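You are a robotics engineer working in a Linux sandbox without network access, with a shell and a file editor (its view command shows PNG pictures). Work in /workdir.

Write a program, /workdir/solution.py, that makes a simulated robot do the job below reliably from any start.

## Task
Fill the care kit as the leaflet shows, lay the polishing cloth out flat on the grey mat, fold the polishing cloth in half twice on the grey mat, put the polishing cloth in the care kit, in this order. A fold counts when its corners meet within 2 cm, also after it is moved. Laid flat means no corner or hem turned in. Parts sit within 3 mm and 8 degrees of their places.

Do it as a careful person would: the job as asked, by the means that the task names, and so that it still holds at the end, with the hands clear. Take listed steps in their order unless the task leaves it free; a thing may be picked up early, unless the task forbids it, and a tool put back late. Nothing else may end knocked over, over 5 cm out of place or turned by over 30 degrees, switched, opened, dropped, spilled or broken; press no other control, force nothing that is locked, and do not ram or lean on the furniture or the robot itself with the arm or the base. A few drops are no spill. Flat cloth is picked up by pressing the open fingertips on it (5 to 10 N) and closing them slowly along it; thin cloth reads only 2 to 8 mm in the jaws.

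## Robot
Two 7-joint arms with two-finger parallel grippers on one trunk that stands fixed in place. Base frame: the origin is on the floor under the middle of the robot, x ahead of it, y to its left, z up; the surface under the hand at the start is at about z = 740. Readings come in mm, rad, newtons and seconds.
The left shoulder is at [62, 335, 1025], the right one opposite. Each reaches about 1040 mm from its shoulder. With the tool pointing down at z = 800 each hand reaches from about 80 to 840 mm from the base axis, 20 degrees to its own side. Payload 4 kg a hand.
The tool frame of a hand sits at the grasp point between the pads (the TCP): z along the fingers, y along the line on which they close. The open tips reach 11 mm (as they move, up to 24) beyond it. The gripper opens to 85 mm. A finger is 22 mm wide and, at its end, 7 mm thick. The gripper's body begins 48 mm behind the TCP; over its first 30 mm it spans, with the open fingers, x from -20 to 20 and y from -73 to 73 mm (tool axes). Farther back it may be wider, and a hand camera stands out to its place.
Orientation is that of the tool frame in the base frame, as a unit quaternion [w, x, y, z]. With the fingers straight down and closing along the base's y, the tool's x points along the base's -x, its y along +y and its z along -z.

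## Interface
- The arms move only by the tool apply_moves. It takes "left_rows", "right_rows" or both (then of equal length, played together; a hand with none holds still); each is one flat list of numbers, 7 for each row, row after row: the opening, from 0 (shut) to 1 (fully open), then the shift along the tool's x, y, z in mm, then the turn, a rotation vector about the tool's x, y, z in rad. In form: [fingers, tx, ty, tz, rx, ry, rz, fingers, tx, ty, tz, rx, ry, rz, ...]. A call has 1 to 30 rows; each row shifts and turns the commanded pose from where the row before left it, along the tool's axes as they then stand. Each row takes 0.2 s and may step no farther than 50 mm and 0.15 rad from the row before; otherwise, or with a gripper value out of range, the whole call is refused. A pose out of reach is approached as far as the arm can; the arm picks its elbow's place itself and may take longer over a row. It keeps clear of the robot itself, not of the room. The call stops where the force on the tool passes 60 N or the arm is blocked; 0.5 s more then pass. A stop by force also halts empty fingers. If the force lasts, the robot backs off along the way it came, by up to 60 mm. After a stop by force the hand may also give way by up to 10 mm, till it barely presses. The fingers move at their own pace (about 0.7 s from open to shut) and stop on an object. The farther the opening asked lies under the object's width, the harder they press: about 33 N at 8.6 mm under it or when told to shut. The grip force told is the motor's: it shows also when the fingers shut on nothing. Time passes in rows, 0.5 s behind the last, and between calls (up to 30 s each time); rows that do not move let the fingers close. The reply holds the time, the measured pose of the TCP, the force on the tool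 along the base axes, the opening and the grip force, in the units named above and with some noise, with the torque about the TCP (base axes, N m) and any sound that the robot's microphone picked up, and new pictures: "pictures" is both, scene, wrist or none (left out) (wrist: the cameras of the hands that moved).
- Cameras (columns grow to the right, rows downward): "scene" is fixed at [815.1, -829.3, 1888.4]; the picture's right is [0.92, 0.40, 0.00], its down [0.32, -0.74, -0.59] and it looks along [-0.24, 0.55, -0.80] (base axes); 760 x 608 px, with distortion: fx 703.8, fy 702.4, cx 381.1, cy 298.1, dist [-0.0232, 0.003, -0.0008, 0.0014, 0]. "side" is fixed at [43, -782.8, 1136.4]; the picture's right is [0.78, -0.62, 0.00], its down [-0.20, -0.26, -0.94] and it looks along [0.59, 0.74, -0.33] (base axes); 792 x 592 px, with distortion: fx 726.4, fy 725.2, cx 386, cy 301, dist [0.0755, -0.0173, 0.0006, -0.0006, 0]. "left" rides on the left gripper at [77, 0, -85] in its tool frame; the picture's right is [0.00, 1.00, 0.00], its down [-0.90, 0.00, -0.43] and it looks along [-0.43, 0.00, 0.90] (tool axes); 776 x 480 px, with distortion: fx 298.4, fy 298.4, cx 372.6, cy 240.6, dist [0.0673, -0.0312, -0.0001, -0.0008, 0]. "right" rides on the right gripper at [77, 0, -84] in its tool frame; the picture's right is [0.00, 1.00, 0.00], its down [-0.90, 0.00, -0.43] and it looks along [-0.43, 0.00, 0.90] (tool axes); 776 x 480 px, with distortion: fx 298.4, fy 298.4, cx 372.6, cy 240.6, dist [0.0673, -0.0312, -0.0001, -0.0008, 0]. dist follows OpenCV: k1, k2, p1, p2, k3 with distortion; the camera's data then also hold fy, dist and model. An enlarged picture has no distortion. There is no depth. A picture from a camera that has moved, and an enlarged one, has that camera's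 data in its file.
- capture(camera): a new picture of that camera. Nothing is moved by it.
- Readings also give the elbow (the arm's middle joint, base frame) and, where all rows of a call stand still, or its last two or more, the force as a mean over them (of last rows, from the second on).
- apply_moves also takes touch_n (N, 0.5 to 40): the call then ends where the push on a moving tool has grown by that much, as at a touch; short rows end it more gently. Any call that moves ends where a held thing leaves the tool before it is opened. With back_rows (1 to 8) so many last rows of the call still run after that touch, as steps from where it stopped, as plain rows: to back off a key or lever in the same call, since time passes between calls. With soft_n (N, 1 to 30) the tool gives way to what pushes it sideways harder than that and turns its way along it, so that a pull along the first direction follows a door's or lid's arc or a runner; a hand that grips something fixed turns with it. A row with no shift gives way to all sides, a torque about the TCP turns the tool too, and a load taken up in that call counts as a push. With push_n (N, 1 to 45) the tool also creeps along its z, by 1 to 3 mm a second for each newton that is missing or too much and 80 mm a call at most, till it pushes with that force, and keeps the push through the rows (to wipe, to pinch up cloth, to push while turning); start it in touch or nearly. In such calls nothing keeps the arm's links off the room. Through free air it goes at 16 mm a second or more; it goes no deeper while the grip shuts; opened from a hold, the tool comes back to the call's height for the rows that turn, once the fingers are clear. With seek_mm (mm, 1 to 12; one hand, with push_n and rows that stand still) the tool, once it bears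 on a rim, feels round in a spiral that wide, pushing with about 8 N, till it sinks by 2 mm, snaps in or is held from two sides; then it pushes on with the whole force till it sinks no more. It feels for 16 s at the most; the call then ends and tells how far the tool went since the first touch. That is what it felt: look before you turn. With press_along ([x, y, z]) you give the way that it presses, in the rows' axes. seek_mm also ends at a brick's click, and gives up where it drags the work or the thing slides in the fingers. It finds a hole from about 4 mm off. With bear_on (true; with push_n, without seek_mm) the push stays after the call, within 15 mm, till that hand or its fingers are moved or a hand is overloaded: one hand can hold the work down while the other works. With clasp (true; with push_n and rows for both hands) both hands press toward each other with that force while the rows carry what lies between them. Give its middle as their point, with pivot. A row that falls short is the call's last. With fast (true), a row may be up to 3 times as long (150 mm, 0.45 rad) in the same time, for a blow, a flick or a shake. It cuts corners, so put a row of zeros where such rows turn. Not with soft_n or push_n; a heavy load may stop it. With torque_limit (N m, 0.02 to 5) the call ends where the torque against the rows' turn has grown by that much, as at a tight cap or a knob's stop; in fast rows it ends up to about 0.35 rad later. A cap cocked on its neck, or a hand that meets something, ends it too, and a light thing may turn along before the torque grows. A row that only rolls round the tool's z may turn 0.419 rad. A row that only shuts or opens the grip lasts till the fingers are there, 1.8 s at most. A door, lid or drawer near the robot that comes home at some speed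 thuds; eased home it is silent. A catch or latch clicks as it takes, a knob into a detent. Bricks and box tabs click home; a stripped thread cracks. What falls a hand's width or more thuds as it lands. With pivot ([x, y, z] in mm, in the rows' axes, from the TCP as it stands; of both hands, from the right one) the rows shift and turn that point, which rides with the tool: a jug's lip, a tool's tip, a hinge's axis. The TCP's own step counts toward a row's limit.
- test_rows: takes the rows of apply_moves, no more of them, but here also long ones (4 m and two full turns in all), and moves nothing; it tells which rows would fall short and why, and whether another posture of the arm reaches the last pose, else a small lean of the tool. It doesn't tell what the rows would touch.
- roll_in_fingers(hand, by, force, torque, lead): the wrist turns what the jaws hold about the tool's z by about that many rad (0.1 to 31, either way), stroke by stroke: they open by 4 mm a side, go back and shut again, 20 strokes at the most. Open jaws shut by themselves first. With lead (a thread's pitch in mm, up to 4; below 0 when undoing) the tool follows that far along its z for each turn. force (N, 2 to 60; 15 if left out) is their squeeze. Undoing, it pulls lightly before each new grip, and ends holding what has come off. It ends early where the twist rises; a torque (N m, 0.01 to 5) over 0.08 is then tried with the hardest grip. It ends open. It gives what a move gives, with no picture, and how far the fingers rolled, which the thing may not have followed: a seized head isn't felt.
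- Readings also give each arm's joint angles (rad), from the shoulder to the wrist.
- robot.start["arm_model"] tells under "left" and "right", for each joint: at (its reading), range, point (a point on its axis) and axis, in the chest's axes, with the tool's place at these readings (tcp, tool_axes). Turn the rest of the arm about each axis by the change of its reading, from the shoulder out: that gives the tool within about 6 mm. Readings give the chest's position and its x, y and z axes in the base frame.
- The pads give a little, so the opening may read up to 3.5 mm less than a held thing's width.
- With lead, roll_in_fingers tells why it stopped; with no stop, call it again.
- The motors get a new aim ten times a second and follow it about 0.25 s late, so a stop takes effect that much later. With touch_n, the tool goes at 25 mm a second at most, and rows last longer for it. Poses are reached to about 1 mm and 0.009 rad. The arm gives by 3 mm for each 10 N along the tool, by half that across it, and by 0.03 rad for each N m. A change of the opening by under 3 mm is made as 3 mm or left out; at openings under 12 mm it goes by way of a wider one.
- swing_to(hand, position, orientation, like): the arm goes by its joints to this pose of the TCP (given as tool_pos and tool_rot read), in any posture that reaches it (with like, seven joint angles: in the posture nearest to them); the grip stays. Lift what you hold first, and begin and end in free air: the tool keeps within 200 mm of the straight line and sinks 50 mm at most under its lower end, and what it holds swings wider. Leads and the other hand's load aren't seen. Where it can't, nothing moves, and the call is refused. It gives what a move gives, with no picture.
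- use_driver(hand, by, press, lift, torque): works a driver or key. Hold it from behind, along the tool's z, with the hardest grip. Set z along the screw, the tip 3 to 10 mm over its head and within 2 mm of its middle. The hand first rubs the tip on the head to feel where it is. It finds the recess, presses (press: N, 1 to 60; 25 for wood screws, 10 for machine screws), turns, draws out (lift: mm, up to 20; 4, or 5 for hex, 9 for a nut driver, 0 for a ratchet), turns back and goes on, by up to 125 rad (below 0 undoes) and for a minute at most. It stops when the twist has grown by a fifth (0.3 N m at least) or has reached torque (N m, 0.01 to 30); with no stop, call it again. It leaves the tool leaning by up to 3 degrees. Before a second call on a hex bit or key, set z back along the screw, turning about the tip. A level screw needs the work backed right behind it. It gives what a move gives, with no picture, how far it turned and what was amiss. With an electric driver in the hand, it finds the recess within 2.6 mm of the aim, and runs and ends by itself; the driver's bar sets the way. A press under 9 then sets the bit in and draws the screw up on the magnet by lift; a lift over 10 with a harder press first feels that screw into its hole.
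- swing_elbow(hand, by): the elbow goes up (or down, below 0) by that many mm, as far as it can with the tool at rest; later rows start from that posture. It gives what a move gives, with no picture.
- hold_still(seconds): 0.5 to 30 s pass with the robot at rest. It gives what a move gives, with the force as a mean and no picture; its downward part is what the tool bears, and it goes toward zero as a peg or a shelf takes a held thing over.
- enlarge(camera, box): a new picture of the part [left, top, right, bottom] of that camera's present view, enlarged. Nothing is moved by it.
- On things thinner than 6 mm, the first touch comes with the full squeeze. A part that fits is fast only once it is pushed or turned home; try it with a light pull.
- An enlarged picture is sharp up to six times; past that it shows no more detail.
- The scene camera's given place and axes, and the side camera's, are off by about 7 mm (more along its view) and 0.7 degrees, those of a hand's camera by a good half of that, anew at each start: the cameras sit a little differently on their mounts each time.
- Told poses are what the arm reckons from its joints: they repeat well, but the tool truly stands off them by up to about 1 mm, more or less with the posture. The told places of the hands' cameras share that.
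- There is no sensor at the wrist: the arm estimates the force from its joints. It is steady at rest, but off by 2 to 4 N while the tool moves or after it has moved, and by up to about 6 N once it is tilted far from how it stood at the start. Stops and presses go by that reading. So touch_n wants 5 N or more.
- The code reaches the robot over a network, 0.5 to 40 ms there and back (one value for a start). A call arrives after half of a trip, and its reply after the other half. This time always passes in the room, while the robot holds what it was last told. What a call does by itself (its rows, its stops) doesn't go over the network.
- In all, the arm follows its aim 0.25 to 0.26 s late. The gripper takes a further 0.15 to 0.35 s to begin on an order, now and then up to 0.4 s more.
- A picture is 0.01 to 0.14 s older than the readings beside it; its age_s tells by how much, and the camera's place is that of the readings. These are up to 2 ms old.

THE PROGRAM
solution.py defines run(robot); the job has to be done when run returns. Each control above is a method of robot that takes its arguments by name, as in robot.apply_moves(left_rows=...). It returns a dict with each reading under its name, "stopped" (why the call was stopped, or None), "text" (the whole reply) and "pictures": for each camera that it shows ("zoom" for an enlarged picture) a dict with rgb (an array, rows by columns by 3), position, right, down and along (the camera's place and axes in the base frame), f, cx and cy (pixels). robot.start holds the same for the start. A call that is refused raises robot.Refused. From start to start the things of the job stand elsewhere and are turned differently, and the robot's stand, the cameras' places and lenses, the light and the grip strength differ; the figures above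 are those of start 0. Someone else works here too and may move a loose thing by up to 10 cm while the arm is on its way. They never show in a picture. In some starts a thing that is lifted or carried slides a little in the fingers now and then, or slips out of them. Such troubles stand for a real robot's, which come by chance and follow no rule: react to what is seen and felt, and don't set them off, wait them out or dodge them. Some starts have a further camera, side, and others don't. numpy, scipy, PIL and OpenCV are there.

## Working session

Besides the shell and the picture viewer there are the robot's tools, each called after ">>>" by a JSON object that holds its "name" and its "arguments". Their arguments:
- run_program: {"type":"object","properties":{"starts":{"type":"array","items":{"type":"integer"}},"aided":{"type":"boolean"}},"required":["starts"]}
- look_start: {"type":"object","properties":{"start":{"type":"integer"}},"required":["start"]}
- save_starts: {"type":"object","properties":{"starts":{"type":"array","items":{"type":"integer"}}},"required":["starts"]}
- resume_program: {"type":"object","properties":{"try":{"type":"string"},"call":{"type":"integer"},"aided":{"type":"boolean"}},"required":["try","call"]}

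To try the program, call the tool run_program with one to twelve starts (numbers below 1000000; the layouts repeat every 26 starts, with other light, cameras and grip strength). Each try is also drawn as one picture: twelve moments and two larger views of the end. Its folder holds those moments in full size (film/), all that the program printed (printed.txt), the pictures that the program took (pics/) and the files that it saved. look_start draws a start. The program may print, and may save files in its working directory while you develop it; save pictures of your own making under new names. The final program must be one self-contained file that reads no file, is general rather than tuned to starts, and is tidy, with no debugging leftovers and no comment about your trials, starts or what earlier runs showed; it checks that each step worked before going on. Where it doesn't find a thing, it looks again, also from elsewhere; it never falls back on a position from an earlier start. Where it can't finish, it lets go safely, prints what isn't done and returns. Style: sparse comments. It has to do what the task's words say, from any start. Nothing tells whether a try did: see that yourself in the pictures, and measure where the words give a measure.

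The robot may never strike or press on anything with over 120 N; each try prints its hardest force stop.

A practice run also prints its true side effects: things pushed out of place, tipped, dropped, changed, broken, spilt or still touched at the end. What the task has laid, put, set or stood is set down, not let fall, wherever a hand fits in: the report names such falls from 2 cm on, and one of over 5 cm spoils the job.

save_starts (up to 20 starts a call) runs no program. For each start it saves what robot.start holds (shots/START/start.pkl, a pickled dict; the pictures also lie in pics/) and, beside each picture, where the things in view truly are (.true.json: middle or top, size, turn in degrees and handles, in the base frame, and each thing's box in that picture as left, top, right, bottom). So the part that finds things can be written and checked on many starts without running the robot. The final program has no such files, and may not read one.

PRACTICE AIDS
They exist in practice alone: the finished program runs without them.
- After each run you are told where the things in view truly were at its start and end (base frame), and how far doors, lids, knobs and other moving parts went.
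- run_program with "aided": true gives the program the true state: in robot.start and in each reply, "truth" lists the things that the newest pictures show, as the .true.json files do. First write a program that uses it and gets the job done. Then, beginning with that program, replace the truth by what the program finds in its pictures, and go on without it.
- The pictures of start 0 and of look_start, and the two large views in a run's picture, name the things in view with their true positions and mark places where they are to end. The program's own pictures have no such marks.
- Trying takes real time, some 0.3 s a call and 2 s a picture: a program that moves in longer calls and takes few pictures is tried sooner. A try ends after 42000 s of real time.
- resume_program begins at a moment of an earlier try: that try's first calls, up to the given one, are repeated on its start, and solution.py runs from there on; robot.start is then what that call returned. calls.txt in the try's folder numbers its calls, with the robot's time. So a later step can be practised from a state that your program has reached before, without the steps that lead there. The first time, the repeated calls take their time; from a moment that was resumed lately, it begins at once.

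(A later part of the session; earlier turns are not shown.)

View /workdir/view/a.png

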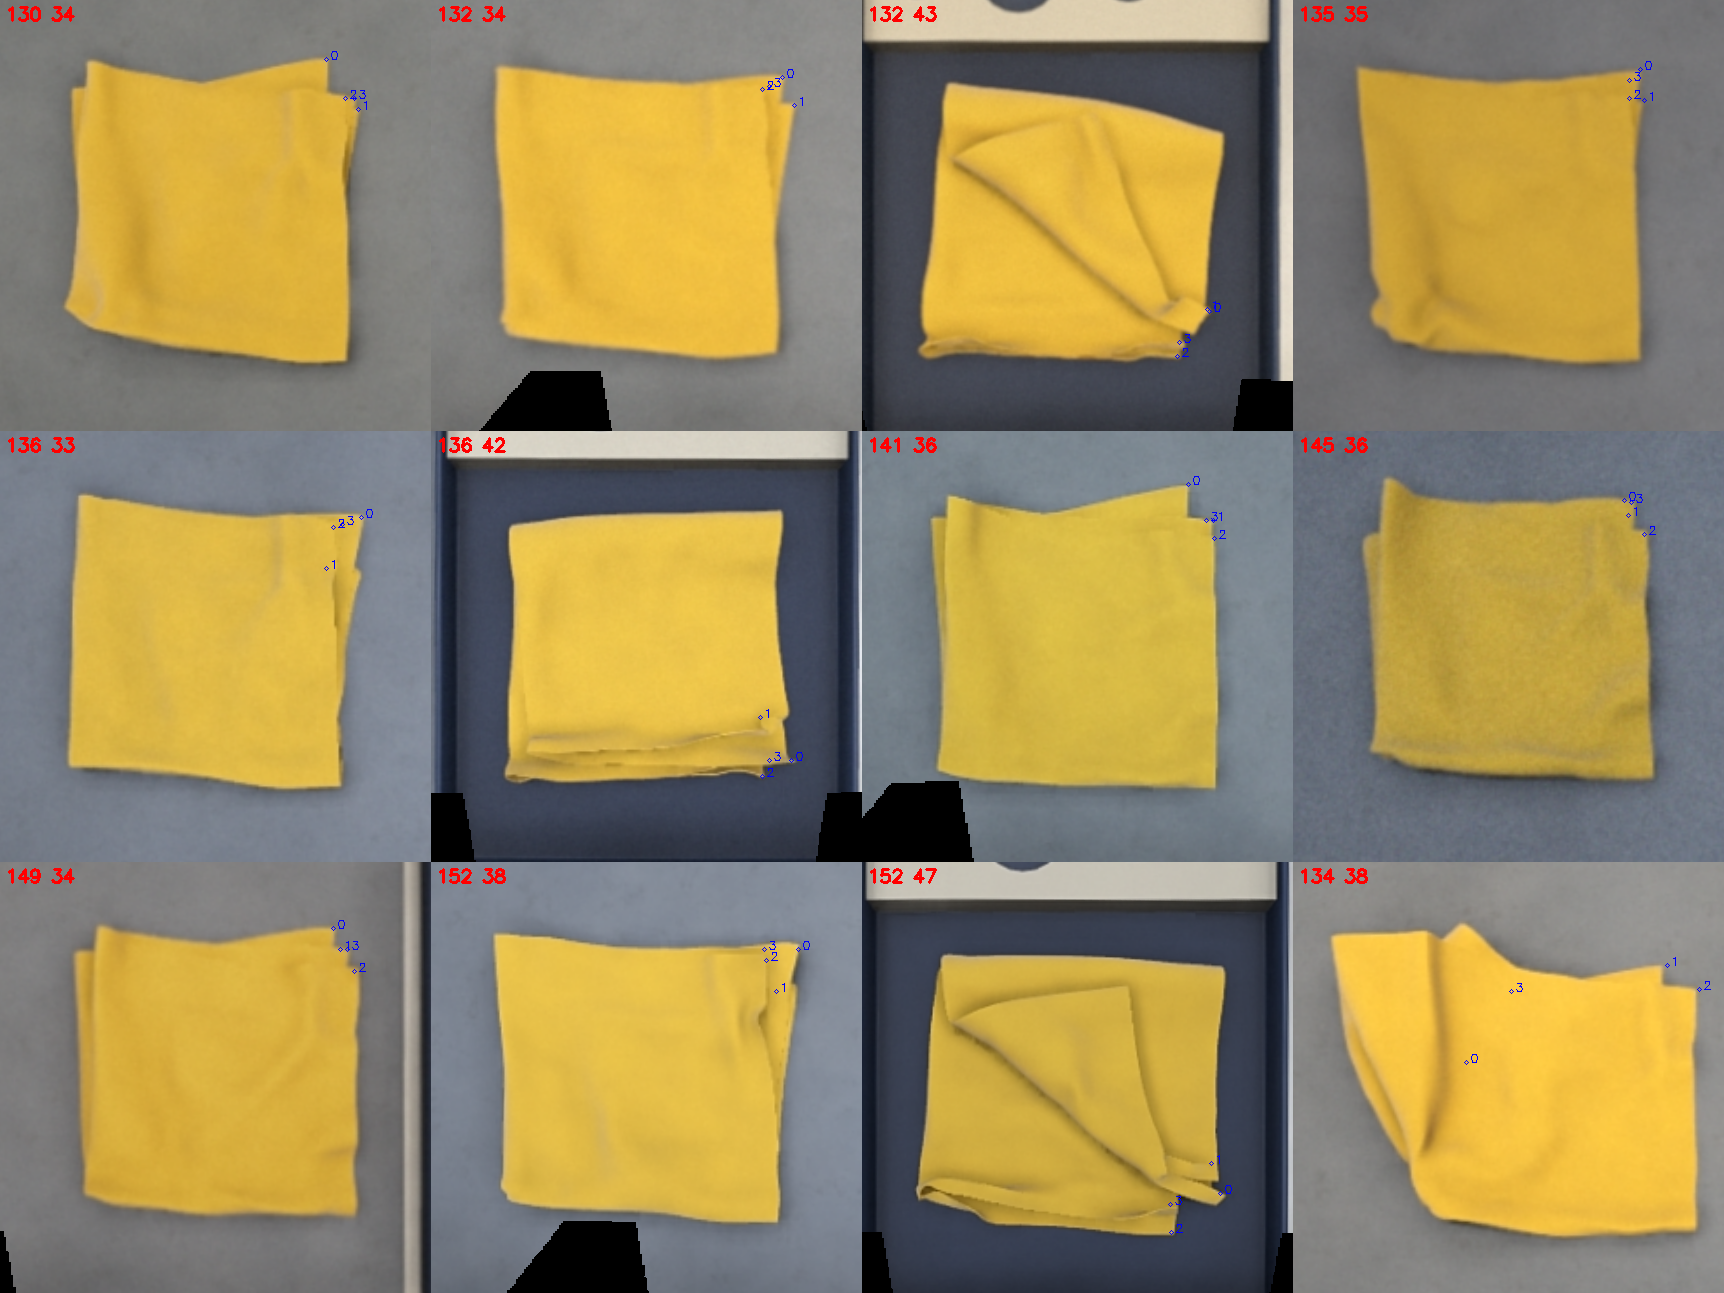

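```bash
cd /workdir; ls; ls src dev runs | head -100; wc -l src/*.py dev/*.py
```

```text
dev
pics
runs
shots
solution.py
src
start0
view
dev:
core0.py
crop.py
fake.py
folds.py
last.sh
lg.sh
mont.py
off.py
spy.py
sq.py
t1.py
t2.py
t3.py
t4.py
t5.py
t6.py
t7.py
top.py
truth.py
v0.py
v1.py
v2.py
w0.py
w1.py
x1.py
x2.py
x3.py
x4.py
x5.py
x6.py
x7.py
x8.py
x9.py
y1.py
y2.py
z1.py
z2.py
z3.py

runs:
003_start0
004_start0
005_start0
006_start0
006_start1
006_start19
007_start0
007_start104
007_start130
007_start156
007_start182
007_start208
007_start234
007_start26
007_start260
007_start286
007_start52
007_start78
008_start0
008_start1
008_start12
008_start19
008_start6
008_start7
009_start111
009_start137
009_start33
009_start59
009_start7
009_start85
010_start85
011_start111
011_start137
011_start33
011_start59
011_start7
011_start85
012_start59
013_start59
014_start111
014_start137
014_start33
014_start59
014_start7
014_start85
015_start0
015_start1
015_start11
015_start14
015_start15
015_start19
015_start4
015_start7
016_start0
017_start0
017_start1
017_start11
017_start14
017_start19
    67 src/a_base.py
    88 src/b_view.py
   122 src/c_site.py
    76 src/e_cloth_sight.py
   147 src/f_arms.py
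   318 src/h_cloth.py
   157 dev/core0.py
    10 dev/crop.py
    23 dev/fake.py
    19 dev/folds.py
    14 dev/mont.py
    38 dev/off.py
    31 dev/spy.py
    15 dev/sq.py
     8 dev/t1.py
    13 dev/t2.py
    11 dev/t3.py
    16 dev/t4.py
    10 dev/t5.py
     7 dev/t6.py
    11 dev/t7.py
    24 dev/top.py
     9 dev/truth.py
    12 dev/v0.py
     3 dev/v1.py
    20 dev/v2.py
    30 dev/w0.py
    19 dev/w1.py
    22 dev/x1.py
    24 dev/x2.py
    62 dev/x3.py
   101 dev/x4.py
    31 dev/x5.py
    99 dev/x6.py
    17 dev/x7.py
   104 dev/x8.py
   111 dev/x9.py
    51 dev/y1.py
    13 dev/y2.py
    68 dev/z1.py
   120 dev/z2.py
    55 dev/z3.py
  2196 total
```

```bash
cd /workdir; cat src/a_base.py src/b_view.py src/c_site.py
```

```text
"""Fill the care kit, spread the polishing cloth, fold it twice and lay it in the kit."""
import math
import re
from collections import namedtuple

import cv2
import numpy as np
from scipy import ndimage
from scipy.optimize import least_squares
from scipy.spatial.transform import Rotation

HANDS = ("left", "right")
SIDE = {"left": 1, "right": -1}
TABLE = 740.0
UP = np.array([0.0, 0.0, 1.0])


class Trouble(Exception):
    """A step that could not be done."""


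def vec(*values):
    return np.array(values, float)


def norm(v):
    return float(np.linalg.norm(v))


def unit(v):
    return v / max(norm(v), 1e-9)


def level(p, z=0.0):
    return vec(p[0], p[1], z)


def heading(degrees):
    return vec(math.cos(math.radians(degrees)), math.sin(math.radians(degrees)), 0)


def bearing(v):
    return math.degrees(math.atan2(v[1], v[0]))


def wrap(angle, period=360):
    return (angle + period / 2) % period - period / 2


def turn(axis, degrees):
    return Rotation.from_rotvec(unit(axis) * math.radians(degrees)).as_matrix()


def aim(azimuth=0.0, lean=0.0):
    """Tool axes with the camera on the azimuth side and the fingers leaning that way."""
    return Rotation.from_euler("ZY", [azimuth, -lean], degrees=True).as_matrix() @ np.diag([1.0, -1.0, -1.0])


def tip_length(width):
    return math.sqrt(57.15 ** 2 - (width / 2 - 6) ** 2) - 32.83


def circle(count):
    angles = np.arange(count) * 2 * math.pi / count
    return np.stack([np.cos(angles), np.sin(angles), np.zeros(count)], 1)


# ---------------------------------------------------------------- pictures

class View:
    """A picture with its camera; `mount` is the camera's (shared, refined) mounting error."""

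    def __init__(self, picture, mount, tool=None):
        self.rgb = np.asarray(picture["rgb"], np.float32)
        self.focal = vec(picture["f"], picture.get("fy", picture["f"]))
        self.centre = vec(picture["cx"], picture["cy"])
        self.dist = vec(*picture.get("dist", [0] * 5))
        self.told_place = vec(*picture["position"])
        self.told_axes = np.array([picture[k] for k in ("right", "down", "along")], float).T
        self.mount = mount
        self.clear = np.ones(self.rgb.shape[:2], np.float32)
        if tool is not None:
            self.hide_hand(*tool)

    def pose(self, mount=None):
        mount = self.mount if mount is None else mount
        return (self.told_place + self.told_axes @ mount[:3],
                self.told_axes @ Rotation.from_rotvec(mount[3:] / 300).as_matrix())

    def distort(self, x, y):
        k1, k2, p1, p2, k3 = self.dist
        r2 = np.minimum(x * x + y * y, 2.6)
        gain = 1 + r2 * (k1 + r2 * (k2 + r2 * k3))
        return (x * gain + 2 * p1 * x * y + p2 * (r2 + 2 * x * x),
                y * gain + p1 * (r2 + 2 * y * y) + 2 * p2 * x * y)

    def project(self, points):
        place, axes = self.pose()
        q = (points - place) @ axes
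        depth = np.maximum(q[..., 2], 1.0)
        x, y = np.clip(q[..., 0] / depth, -20, 20), np.clip(q[..., 1] / depth, -20, 20)
        return np.stack(self.distort(x, y), -1) * self.focal + self.centre

    def rays(self, pixels):
        seen = (pixels - self.centre) / self.focal
        ideal = seen.copy()
        for _ in range(12):
            ideal += seen - np.stack(self.distort(ideal[..., 0], ideal[..., 1]), -1)
        return np.concatenate([ideal, np.ones_like(ideal[..., :1])], -1)

    def hit(self, rays, z, mount=None):
        place, axes = self.pose(mount)
        way = rays @ axes.T
        return place + way * ((z - place[2]) / np.minimum(way[..., 2], -1e-3))[..., None]

    def pixel_size(self, points):
        place, axes = self.pose()
        return (points - place) @ axes[:, 2] / self.focal[0]

    def sample(self, image, points):
        """Values of an image of this view at a 2-D array of points in the room."""
        uv = self.project(points).astype(np.float32)
        return cv2.remap(image, uv[..., 0], uv[..., 1], cv2.INTER_LINEAR, borderValue=0)

    def hide(self, corners):
        outline = cv2.convexHull(np.clip(self.project(corners), -3000, 3000).astype(np.int32))
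        cv2.fillConvexPoly(self.clear, outline, 0.0)

    def hide_hand(self, place, axes, width):
        tip, half = tip_length(width), width / 2
        boxes = [(22, -45, 45, -75, -50)]
        for s in (1, -1):
            boxes += [(13, s * (half - 1.5), s * (half + 10), tip - 42, tip + 1.5),
                      (16, s * (half - 1.5), s * (half + 20), tip - 62, tip - 36),
                      (18, s * max(half - 18, 0), s * (half + 30), -75, tip - 54)]
        for x, y0, y1, z0, z1 in boxes:
            self.hide(place + np.array([[a, b, c] for a in (-x, x) for b in (y0, y1) for c in (z0, z1)]) @ axes.T)


class Chart:
    """A level grid of points; rows run along `yaw`, columns to the left of it."""

    def __init__(self, centre, half, cell, yaw=0.0):
        self.cell, self.ahead, self.left = cell, heading(yaw), heading(yaw + 90)
        self.origin = centre - self.ahead * half[0] - self.left * half[1]
        self.points = self.place(*np.mgrid[:int(2 * half[0] / cell) + 1, :int(2 * half[1] / cell) + 1])

    def place(self, row, col):
        return self.origin + self.cell * (np.multiply.outer(row, self.ahead) + np.multiply.outer(col, self.left))


def peak(image):
    return np.unravel_index(np.argmax(image), image.shape)


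# ---------------------------------------------------------------- mat, kit, calibration

MAT_HALF = 200.0
INSERT_TOP, INSERT_HALF = TABLE + 20, (38.0, 108.0)
KIT_FLOOR, KIT_RIM = TABLE + 5, TABLE + 26
SOCKETS = np.array([[0, 81.5, 14.5], [0, 25.7, 22.5], [0, -34.0, 16.5], [0, -83.8, 9.5]])   # x, y, radius


class Frame(namedtuple("Frame", "x y yaw")):
    """A level frame on the table."""

    def at(self, x=0.0, y=0.0, z=TABLE):
        return vec(self.x, self.y, z) + heading(self.yaw) * x + heading(self.yaw + 90) * y

    def local(self, points):
        d = points - vec(self.x, self.y, 0)
        return np.stack([d @ heading(self.yaw), d @ heading(self.yaw + 90)], -1)


def find_mat(views):
    """The grey square: the place where all sides step up to the brighter table."""
    best, n = (0, None), 100
    for yaw in range(-20, 21, 2):
        chart = Chart(vec(640, 0, TABLE), (480, 560), MAT_HALF * 2 / n, yaw)
        score = 0
        for view in views:
            tone = np.log(view.sample(view.rgb.max(2), chart.points) + 10)
            clear = cv2.erode(view.sample(view.clear, chart.points), np.ones((5, 5))) > 0.99
            for axis in (0, 1):
                step = (np.roll(tone, -2, axis) - np.roll(tone, 2, axis)) * clear
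                down, up = (ndimage.uniform_filter1d(1.0 * ((s > 0.18) & (s < 0.8)), n - 6, 1 - axis) for s in (-step, step))
                score += np.roll(down, n // 2, axis) + np.roll(up, -n // 2, axis) * (0.4, 1)[axis]
        score = ndimage.gaussian_filter(score, 2.5)
        score = score[n // 2:-n // 2, n // 2:-n // 2] / len(views)
        if score.max() > best[0]:
            row, col = peak(score)
            best = score.max(), Frame(*chart.place(row + n // 2, col + n // 2)[:2], yaw)
    return best[1] if best[0] > 0.7 else None


def find_kit(view, near, half, yaws=range(-30, 31, 5)):
    """The light insert with its four dark sockets in the dark tray."""
    cell = 2.0
    x, y = np.mgrid[-90:INSERT_HALF[0] + 5:cell, -INSERT_HALF[1] - 4:INSERT_HALF[1] + 5:cell]
    model = (abs(x) < INSERT_HALF[0]) & (abs(y) < INSERT_HALF[1])
    for sx, sy, radius in SOCKETS:
        model &= np.hypot(x - sx, y - sy) > radius
    model = cv2.GaussianBlur(model.astype(np.float32), (0, 0), 1)
    best = 0, None
    for yaw in yaws:
        chart = Chart(level(near, INSERT_TOP), (half[0] + 90, half[1] + 115), cell, yaw)
        score = cv2.matchTemplate(view.sample(view.rgb[..., 0], chart.points), model, cv2.TM_CCOEFF_NORMED)
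        if score.max() > best[0]:
            row, col = peak(score)
            best = score.max(), Frame(*chart.place(row - x[0, 0] / cell, col - y[0, 0] / cell)[:2], yaw)
    return best[1] if best[0] > 0.55 else None


def mat_outline():
    """Edge points with their normals, which point to the brighter side; the leaflet may hide the far edge."""
    along = np.arange(-175, 176, 10.0)[:, None]
    normals = np.repeat(circle(4)[1:], len(along), 0)
    return normals * MAT_HALF + np.tile(along, (3, 1)) * np.cross(UP, normals) + UP * TABLE, normals


def kit_outline(empty=range(4)):
    along = np.arange(-95, 96, 6.0)[:, None] * vec(0, 1, 0)
    points, normals = [along + vec(-INSERT_HALF[0], 0, 0)], [np.tile(vec(1, 0, 0), (len(along), 1))]
    for x, y, radius in SOCKETS[list(empty)]:
        normals.append(circle(int(radius * 1.6)))
        points.append(vec(x, y, 0) + normals[-1] * radius)
    return np.vstack(points) + UP * INSERT_TOP, np.vstack(normals)


def trace_edges(view, frame, outline, span):
    """Looks for the dark-to-bright step along each normal; gives the rays to those found."""
    axes = turn(UP, frame.yaw)
    points, normals = outline[0] @ axes.T + frame.at(z=0), outline[1] @ axes.T
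    size = view.pixel_size(points)
    pitch = np.maximum(size / 2, span / 24)
    steps = np.arange(-30, 31)
    line = points[:, None] + normals[:, None] * (pitch[:, None] * steps)[..., None]
    tone = view.sample(view.rgb[..., 0], line)
    slope = ndimage.gaussian_filter1d(tone, 1.6, axis=1, order=1)
    reach = np.ceil(span / pitch)[:, None]
    k = np.argmax(np.where(abs(steps) <= reach, slope, -1e3), 1)
    rows = np.arange(len(k))
    a, b, c = (slope[rows, k + i] for i in (-1, 0, 1))
    dark, bright = tone[rows, k - 4], tone[rows, k + 4]
    clear = np.where(abs(steps) <= reach + 4, view.sample(view.clear, line), 1).min(1) > 0.99
    good = clear & (size > 0) & (b > a) & (b >= c) & (bright > 1.2 * dark + 5)
    offset = (steps[k] + (a - c) / np.minimum(2 * (a - 2 * b + c), -1e-6)) * pitch
    found = points + normals * offset[:, None]
    return view.rays(view.project(found[good])), outline[0][good], outline[1][good], size[good]


def edge_errors(view, frame, edges, mount=None):
    rays, points, normals, size = edges
    seen = frame.local(view.hit(rays, points[:, 2], mount))
    return ((seen - points[:, :2]) * normals[:, :2]).sum(1) / size


def calibrate(views, mounts, mat, kit):
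    """Fits the mat, the kit and both hand cameras' mounting errors to the edges in all views."""
    outlines = mat_outline(), kit_outline()
    x = vec(*mounts["left"], *mounts["right"], *mat, *kit, 0, 0)
    for spans in ((26, 10), (14, 7), (8, 5), (4, 2.5), (3, 2)):
        frames = Frame(*x[12:15]), Frame(*x[15:18])
        traces = [(HANDS.index(hand), view, i, trace_edges(view, frames[i], outlines[i], spans[i]))
                  for hand, view in views for i in (0, 1)]

        def errors(x):
            found = [edge_errors(view, Frame(*x[12 + 3 * i:15 + 3 * i]), edges, x[6 * h:6 * h + 6]) - x[18 + i] * (spans[0] < 5)
                     for h, view, i, edges in traces]
            return np.concatenate(found + [x[:12] / 6, x[18:]])

        fit = least_squares(errors, x, loss="cauchy", f_scale=spans[0] / 9, max_nfev=30)
        x = fit.x
        mounts["left"][:], mounts["right"][:] = x[:6], x[6:12]
    return Frame(*x[12:15]), Frame(*x[15:18]), float(np.median(abs(fit.fun)))
```

```bash
cd /workdir; cat src/e_cloth_sight.py src/f_arms.py
```

```text
# ---------------------------------------------------------------- seeing the cloth

CLOTH, CLOTH_SIZE = TABLE + 1, 300.0

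Tip = namedtuple("Tip", "place index angle inward")


def yellowness(rgb):
    return (rgb[..., :2].min(2) - rgb[..., 2]) / (rgb.max(2) + 10)


def cloth_mask(views, chart):
    """Where every view that has a clear look shows yellow."""
    least = np.full(chart.points.shape[:2], np.inf)
    for view in views:
        tone = view.sample(yellowness(cv2.GaussianBlur(view.rgb, (0, 0), 0.7)), chart.points)
        least = np.minimum(least, np.where(view.sample(view.clear, chart.points) > 0.99, tone, np.inf))
    least[np.isinf(least)] = 0
    disc = cv2.getStructuringElement(cv2.MORPH_ELLIPSE, (11, 11))
    core = cv2.dilate(cv2.erode(np.uint8(least > 0.36), np.ones((3, 3))), disc, iterations=2)
    return cv2.morphologyEx(core & (least > 0.2), cv2.MORPH_CLOSE, disc)


class Outline:
    """The cloth's rim as seen from above: a point every millimetre, counter-clockwise."""

    def __init__(self, views, centre):
        chart = Chart(centre, (340, 460), 1.0)
        rims = cv2.findContours(cloth_mask(views, chart), cv2.RETR_EXTERNAL, cv2.CHAIN_APPROX_NONE)[0]
        rim = max(rims, key=cv2.contourArea, default=None)
        self.area = 0.0 if rim is None else cv2.contourArea(rim) / CLOTH_SIZE ** 2
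        if self.area < 0.04:
            raise Trouble("the cloth is not to be seen")
        rim = ndimage.gaussian_filter1d(rim[:, 0].astype(float), 1.2, axis=0, mode="wrap")
        points = chart.place(rim[:, 1], rim[:, 0]) - UP
        if np.cross(points, np.roll(points, -1, 0))[:, 2].sum() < 0:
            points = points[::-1]
        run = np.cumsum(np.linalg.norm(points - np.roll(points, 1, 0), axis=1))
        self.points = np.stack([np.interp(np.arange(int(run[-1])), run, p, period=run[-1]) for p in points.T], 1)
        self.centre = self.points.mean(0)

        # Sides and corners of the box-like shape, from the far left corner round by the left side.
        self.azimuth = wrap(cv2.minAreaRect(self.points[:, :2].astype(np.float32))[2], 90)
        ends = [int(np.argmax(self.points @ heading(self.azimuth + 45 + 90 * k))) for k in range(4)]
        self.corners = self.points[ends]
        self.sides = [self.between(a, b) for a, b in zip(ends, np.roll(ends, -1))]
        self.lengths = np.linalg.norm(self.corners - np.roll(self.corners, -1, 0), axis=1)

    def between(self, first, last):
        return np.roll(self.points, -first, 0)[:(last - first) % len(self.points) + 1]

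    def middle(self, side):
        points = self.sides[side]
        return points[len(points) // 2]

    def tips(self, scale=18):
        ahead, behind = (np.roll(self.points, s, 0) - self.points for s in (-scale, scale))
        angle = np.degrees(np.arctan2(np.cross(ahead, behind)[:, 2], (ahead * behind).sum(1))) % 360
        sharpest = ndimage.minimum_filter1d(angle, 2 * scale, mode="wrap")
        return [Tip(self.points[i], i, angle[i], unit(unit(ahead[i]) + unit(behind[i])))
                for i in np.flatnonzero((angle == sharpest) & (angle < 128))]

    def ends(self, ahead):
        """Left and right end of the far (1) or near (-1) edge; a ripple's tip stands out ahead, not aside."""
        return [self.points[np.argmax(self.points @ heading(self.azimuth + SIDE[hand] * (90 - 28 * ahead)))] for hand in HANDS]

    def is_open(self):
        """All four corners are out; ripples may remain."""
        return self.area > 0.83 and self.lengths.min() > 225

    def is_flat(self):
        tips = [tip.place for tip in self.tips() if tip.angle < 112]
        return (self.area > 0.92 and self.lengths.min() > 277
                and all(any(norm(tip - corner) < 5 for tip in tips) for corner in self.corners))


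# ---------------------------------------------------------------- motion

SHOULDER = {"left": vec(62, 335, 1025), "right": vec(62, -335, 1025)}
WRIST, WRIST_RANGE = 309.5, (285, 706)

Pose = namedtuple("Pose", "place axes width", defaults=(None, None, None))


class Blocked(Trouble):
    """A move was stopped by force or fell short."""


class Slipped(Trouble):
    """What was held is no longer in the fingers."""


def touching(point, axes, width=0.0):
    """The pose that puts the lowest edge of the fingertips at the point."""
    rise = 11 * abs(axes[2, 0]) + (width / 2 + 5) * abs(axes[2, 1])
    shift = level(axes[:, 0]) * 6 * np.clip(axes[2, 0] * 4, -1, 1)
    return Pose(point - axes[:, 2] * tip_length(width) + UP * rise + shift, axes, width)


def stretch(hand, pose):
    return norm(pose.place - WRIST * pose.axes[:, 2] - SHOULDER[hand])


def in_reach(hand, pose):
    return WRIST_RANGE[0] < stretch(hand, pose) < WRIST_RANGE[1]


def least_lean(hand, point, azimuth, least):
    return next((lean for lean in range(least, 60, 2) if stretch(hand, touching(point, aim(azimuth, lean))) < WRIST_RANGE[1]), 60)


class Arms:
    """Moves the hands through legs: dicts of hand -> Pose, with optional "step" (mm a row) and "rows"."""

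    def __init__(self, robot):
        self.robot, self.reply = robot, robot.start
        self.mounts = {hand: np.zeros(6) for hand in HANDS}
        self.goal = {hand: self.pose(hand) for hand in HANDS}

    def read(self, hand, name):
        return self.reply[f"{hand}_{name}"]

    def pose(self, hand):
        w, x, y, z = self.read(hand, "tool_rot")
        return Pose(vec(*self.read(hand, "tool_pos")), Rotation.from_quat([x, y, z, w]).as_matrix(),
                    min(self.read(hand, "grip_width"), 85.0))

    def moved(self, hand, shift, width=None):
        return Pose(self.goal[hand].place + shift, None, width)

    def split(self, legs, step):
        now = {hand: self.goal[hand] for hand in HANDS if any(hand in leg for leg in legs)}
        path = []
        for leg in legs:
            end = {hand: Pose(*(a if b is None else b for a, b in zip(now[hand], leg.get(hand, Pose())))) for hand in now}
            spin = {hand: Rotation.from_matrix(now[hand].axes.T @ end[hand].axes).as_rotvec() for hand in now}
            count = math.ceil(max([leg.get("rows", 1)] + [norm(v) / 0.14 for v in spin.values()]
                                  + [norm(end[hand].place - now[hand].place) / leg.get("step", step) for hand in now]))
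            for s in np.arange(1, count + 1) / count:
                path.append({hand: Pose(a.place + (end[hand].place - a.place) * s,
                                        a.axes @ Rotation.from_rotvec(spin[hand] * s).as_matrix(),
                                        a.width + (end[hand].width - a.width) * s) for hand, a in now.items()})
            now = end
        return path

    def rows(self, path):
        rows = {}
        for hand in path[0]:
            last, flat = self.goal[hand], []
            for pose in (entry[hand] for entry in path):
                flat += [np.clip(pose.width / 85, 0, 1), *(last.axes.T @ (pose.place - last.place)),
                         *Rotation.from_matrix(last.axes.T @ pose.axes).as_rotvec()]
                last = pose
            rows[hand + "_rows"] = [float(v) for v in flat]
        return rows

    def resync(self, hands, exact):
        """Takes the measured pose for the commanded one; unless exact, only where they clearly differ."""
        for hand in hands:
            goal, now = self.goal[hand], self.pose(hand)
            turned = Rotation.from_matrix(goal.axes.T @ now.axes).magnitude() > 0.015
            self.goal[hand] = Pose(now.place, now.axes if exact or turned else goal.axes, goal.width)

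    def go(self, *legs, step=45.0, holding=(), **options):
        """Plays the legs; True if they ran to the end, False if a touch ended them."""
        path, setbacks = self.split(legs, step), 0
        while path:
            batch = path[:30]
            self.reply = self.robot.apply_moves(**self.rows(batch), **options)
            self.goal.update(batch[-1])
            stopped = self.reply["stopped"] or ""
            short = re.search(r"out of reach.*?row (\d+)", self.reply["text"])
            if stopped or short or "push_n" in options:
                self.resync(batch[0], "now the measured" in self.reply["text"])
            row = re.search(r"row (\d+)", stopped) or short
            if stopped and row:
                for hand, pose in batch[min(int(row[1]), len(batch)) - 1].items():
                    self.goal[hand] = self.goal[hand]._replace(width=pose.width)
            for hand in holding:
                if not self.holds(hand):
                    raise Slipped(f"the {hand} hand lost its hold")
            if stopped and "left the tool" not in stopped:
                if "touch_n" in options or "push_n" in options:
                    return False
                raise Blocked(stopped)
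            if not row:
                path = path[30:]
                continue
            setbacks += 1
            if setbacks > 6:
                raise Blocked("a pose is out of reach")
            path = path[int(row[1]) - bool(stopped):]
            if path:
                path = self.split([path[0]], step) + path[1:]
        return True

    def holds(self, hand):
        return self.read(hand, "grip_width") > 0.5

    def tension(self):
        return (self.read("right", "contact_force")[1] - self.read("left", "contact_force")[1]) / 2

    def look(self, *legs, free=True, **options):
        """Moves, lets the arms settle and gives the views of the hands that moved."""
        hands = [hand for hand in HANDS if any(hand in leg for leg in legs)]
        path = self.split(legs + ({hands[0]: Pose()},), options.pop("step", 45.0))
        if len(path) > 30:
            self.go(*path[:-1], **options)
            path = path[-1:]
        self.go(*path, pictures="wrist", **options)
        self.resync([hand for hand in hands if free and norm(self.pose(hand).place - self.goal[hand].place) > 2], False)
        pictures = self.reply["pictures"]
        return {hand: View(pictures.get(hand) or self.robot.capture(camera=hand)["pictures"][hand],
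                           self.mounts[hand], self.pose(hand)) for hand in hands}

    def facing(self, hand, azimuth):
        """Legs that roll the upright hand to the azimuth by the way that unwinds the wrist."""
        now = bearing(self.goal[hand].axes[:, 0])
        wound = -SIDE[hand] * math.degrees(self.read(hand, "joint angles")[6])
        change = min((wrap(azimuth - now) + k for k in (0, 360, -360)), key=lambda c: abs(wound + c))
        return [{hand: Pose(None, aim(now + change * s))} for s in (0.5, 1)]
```

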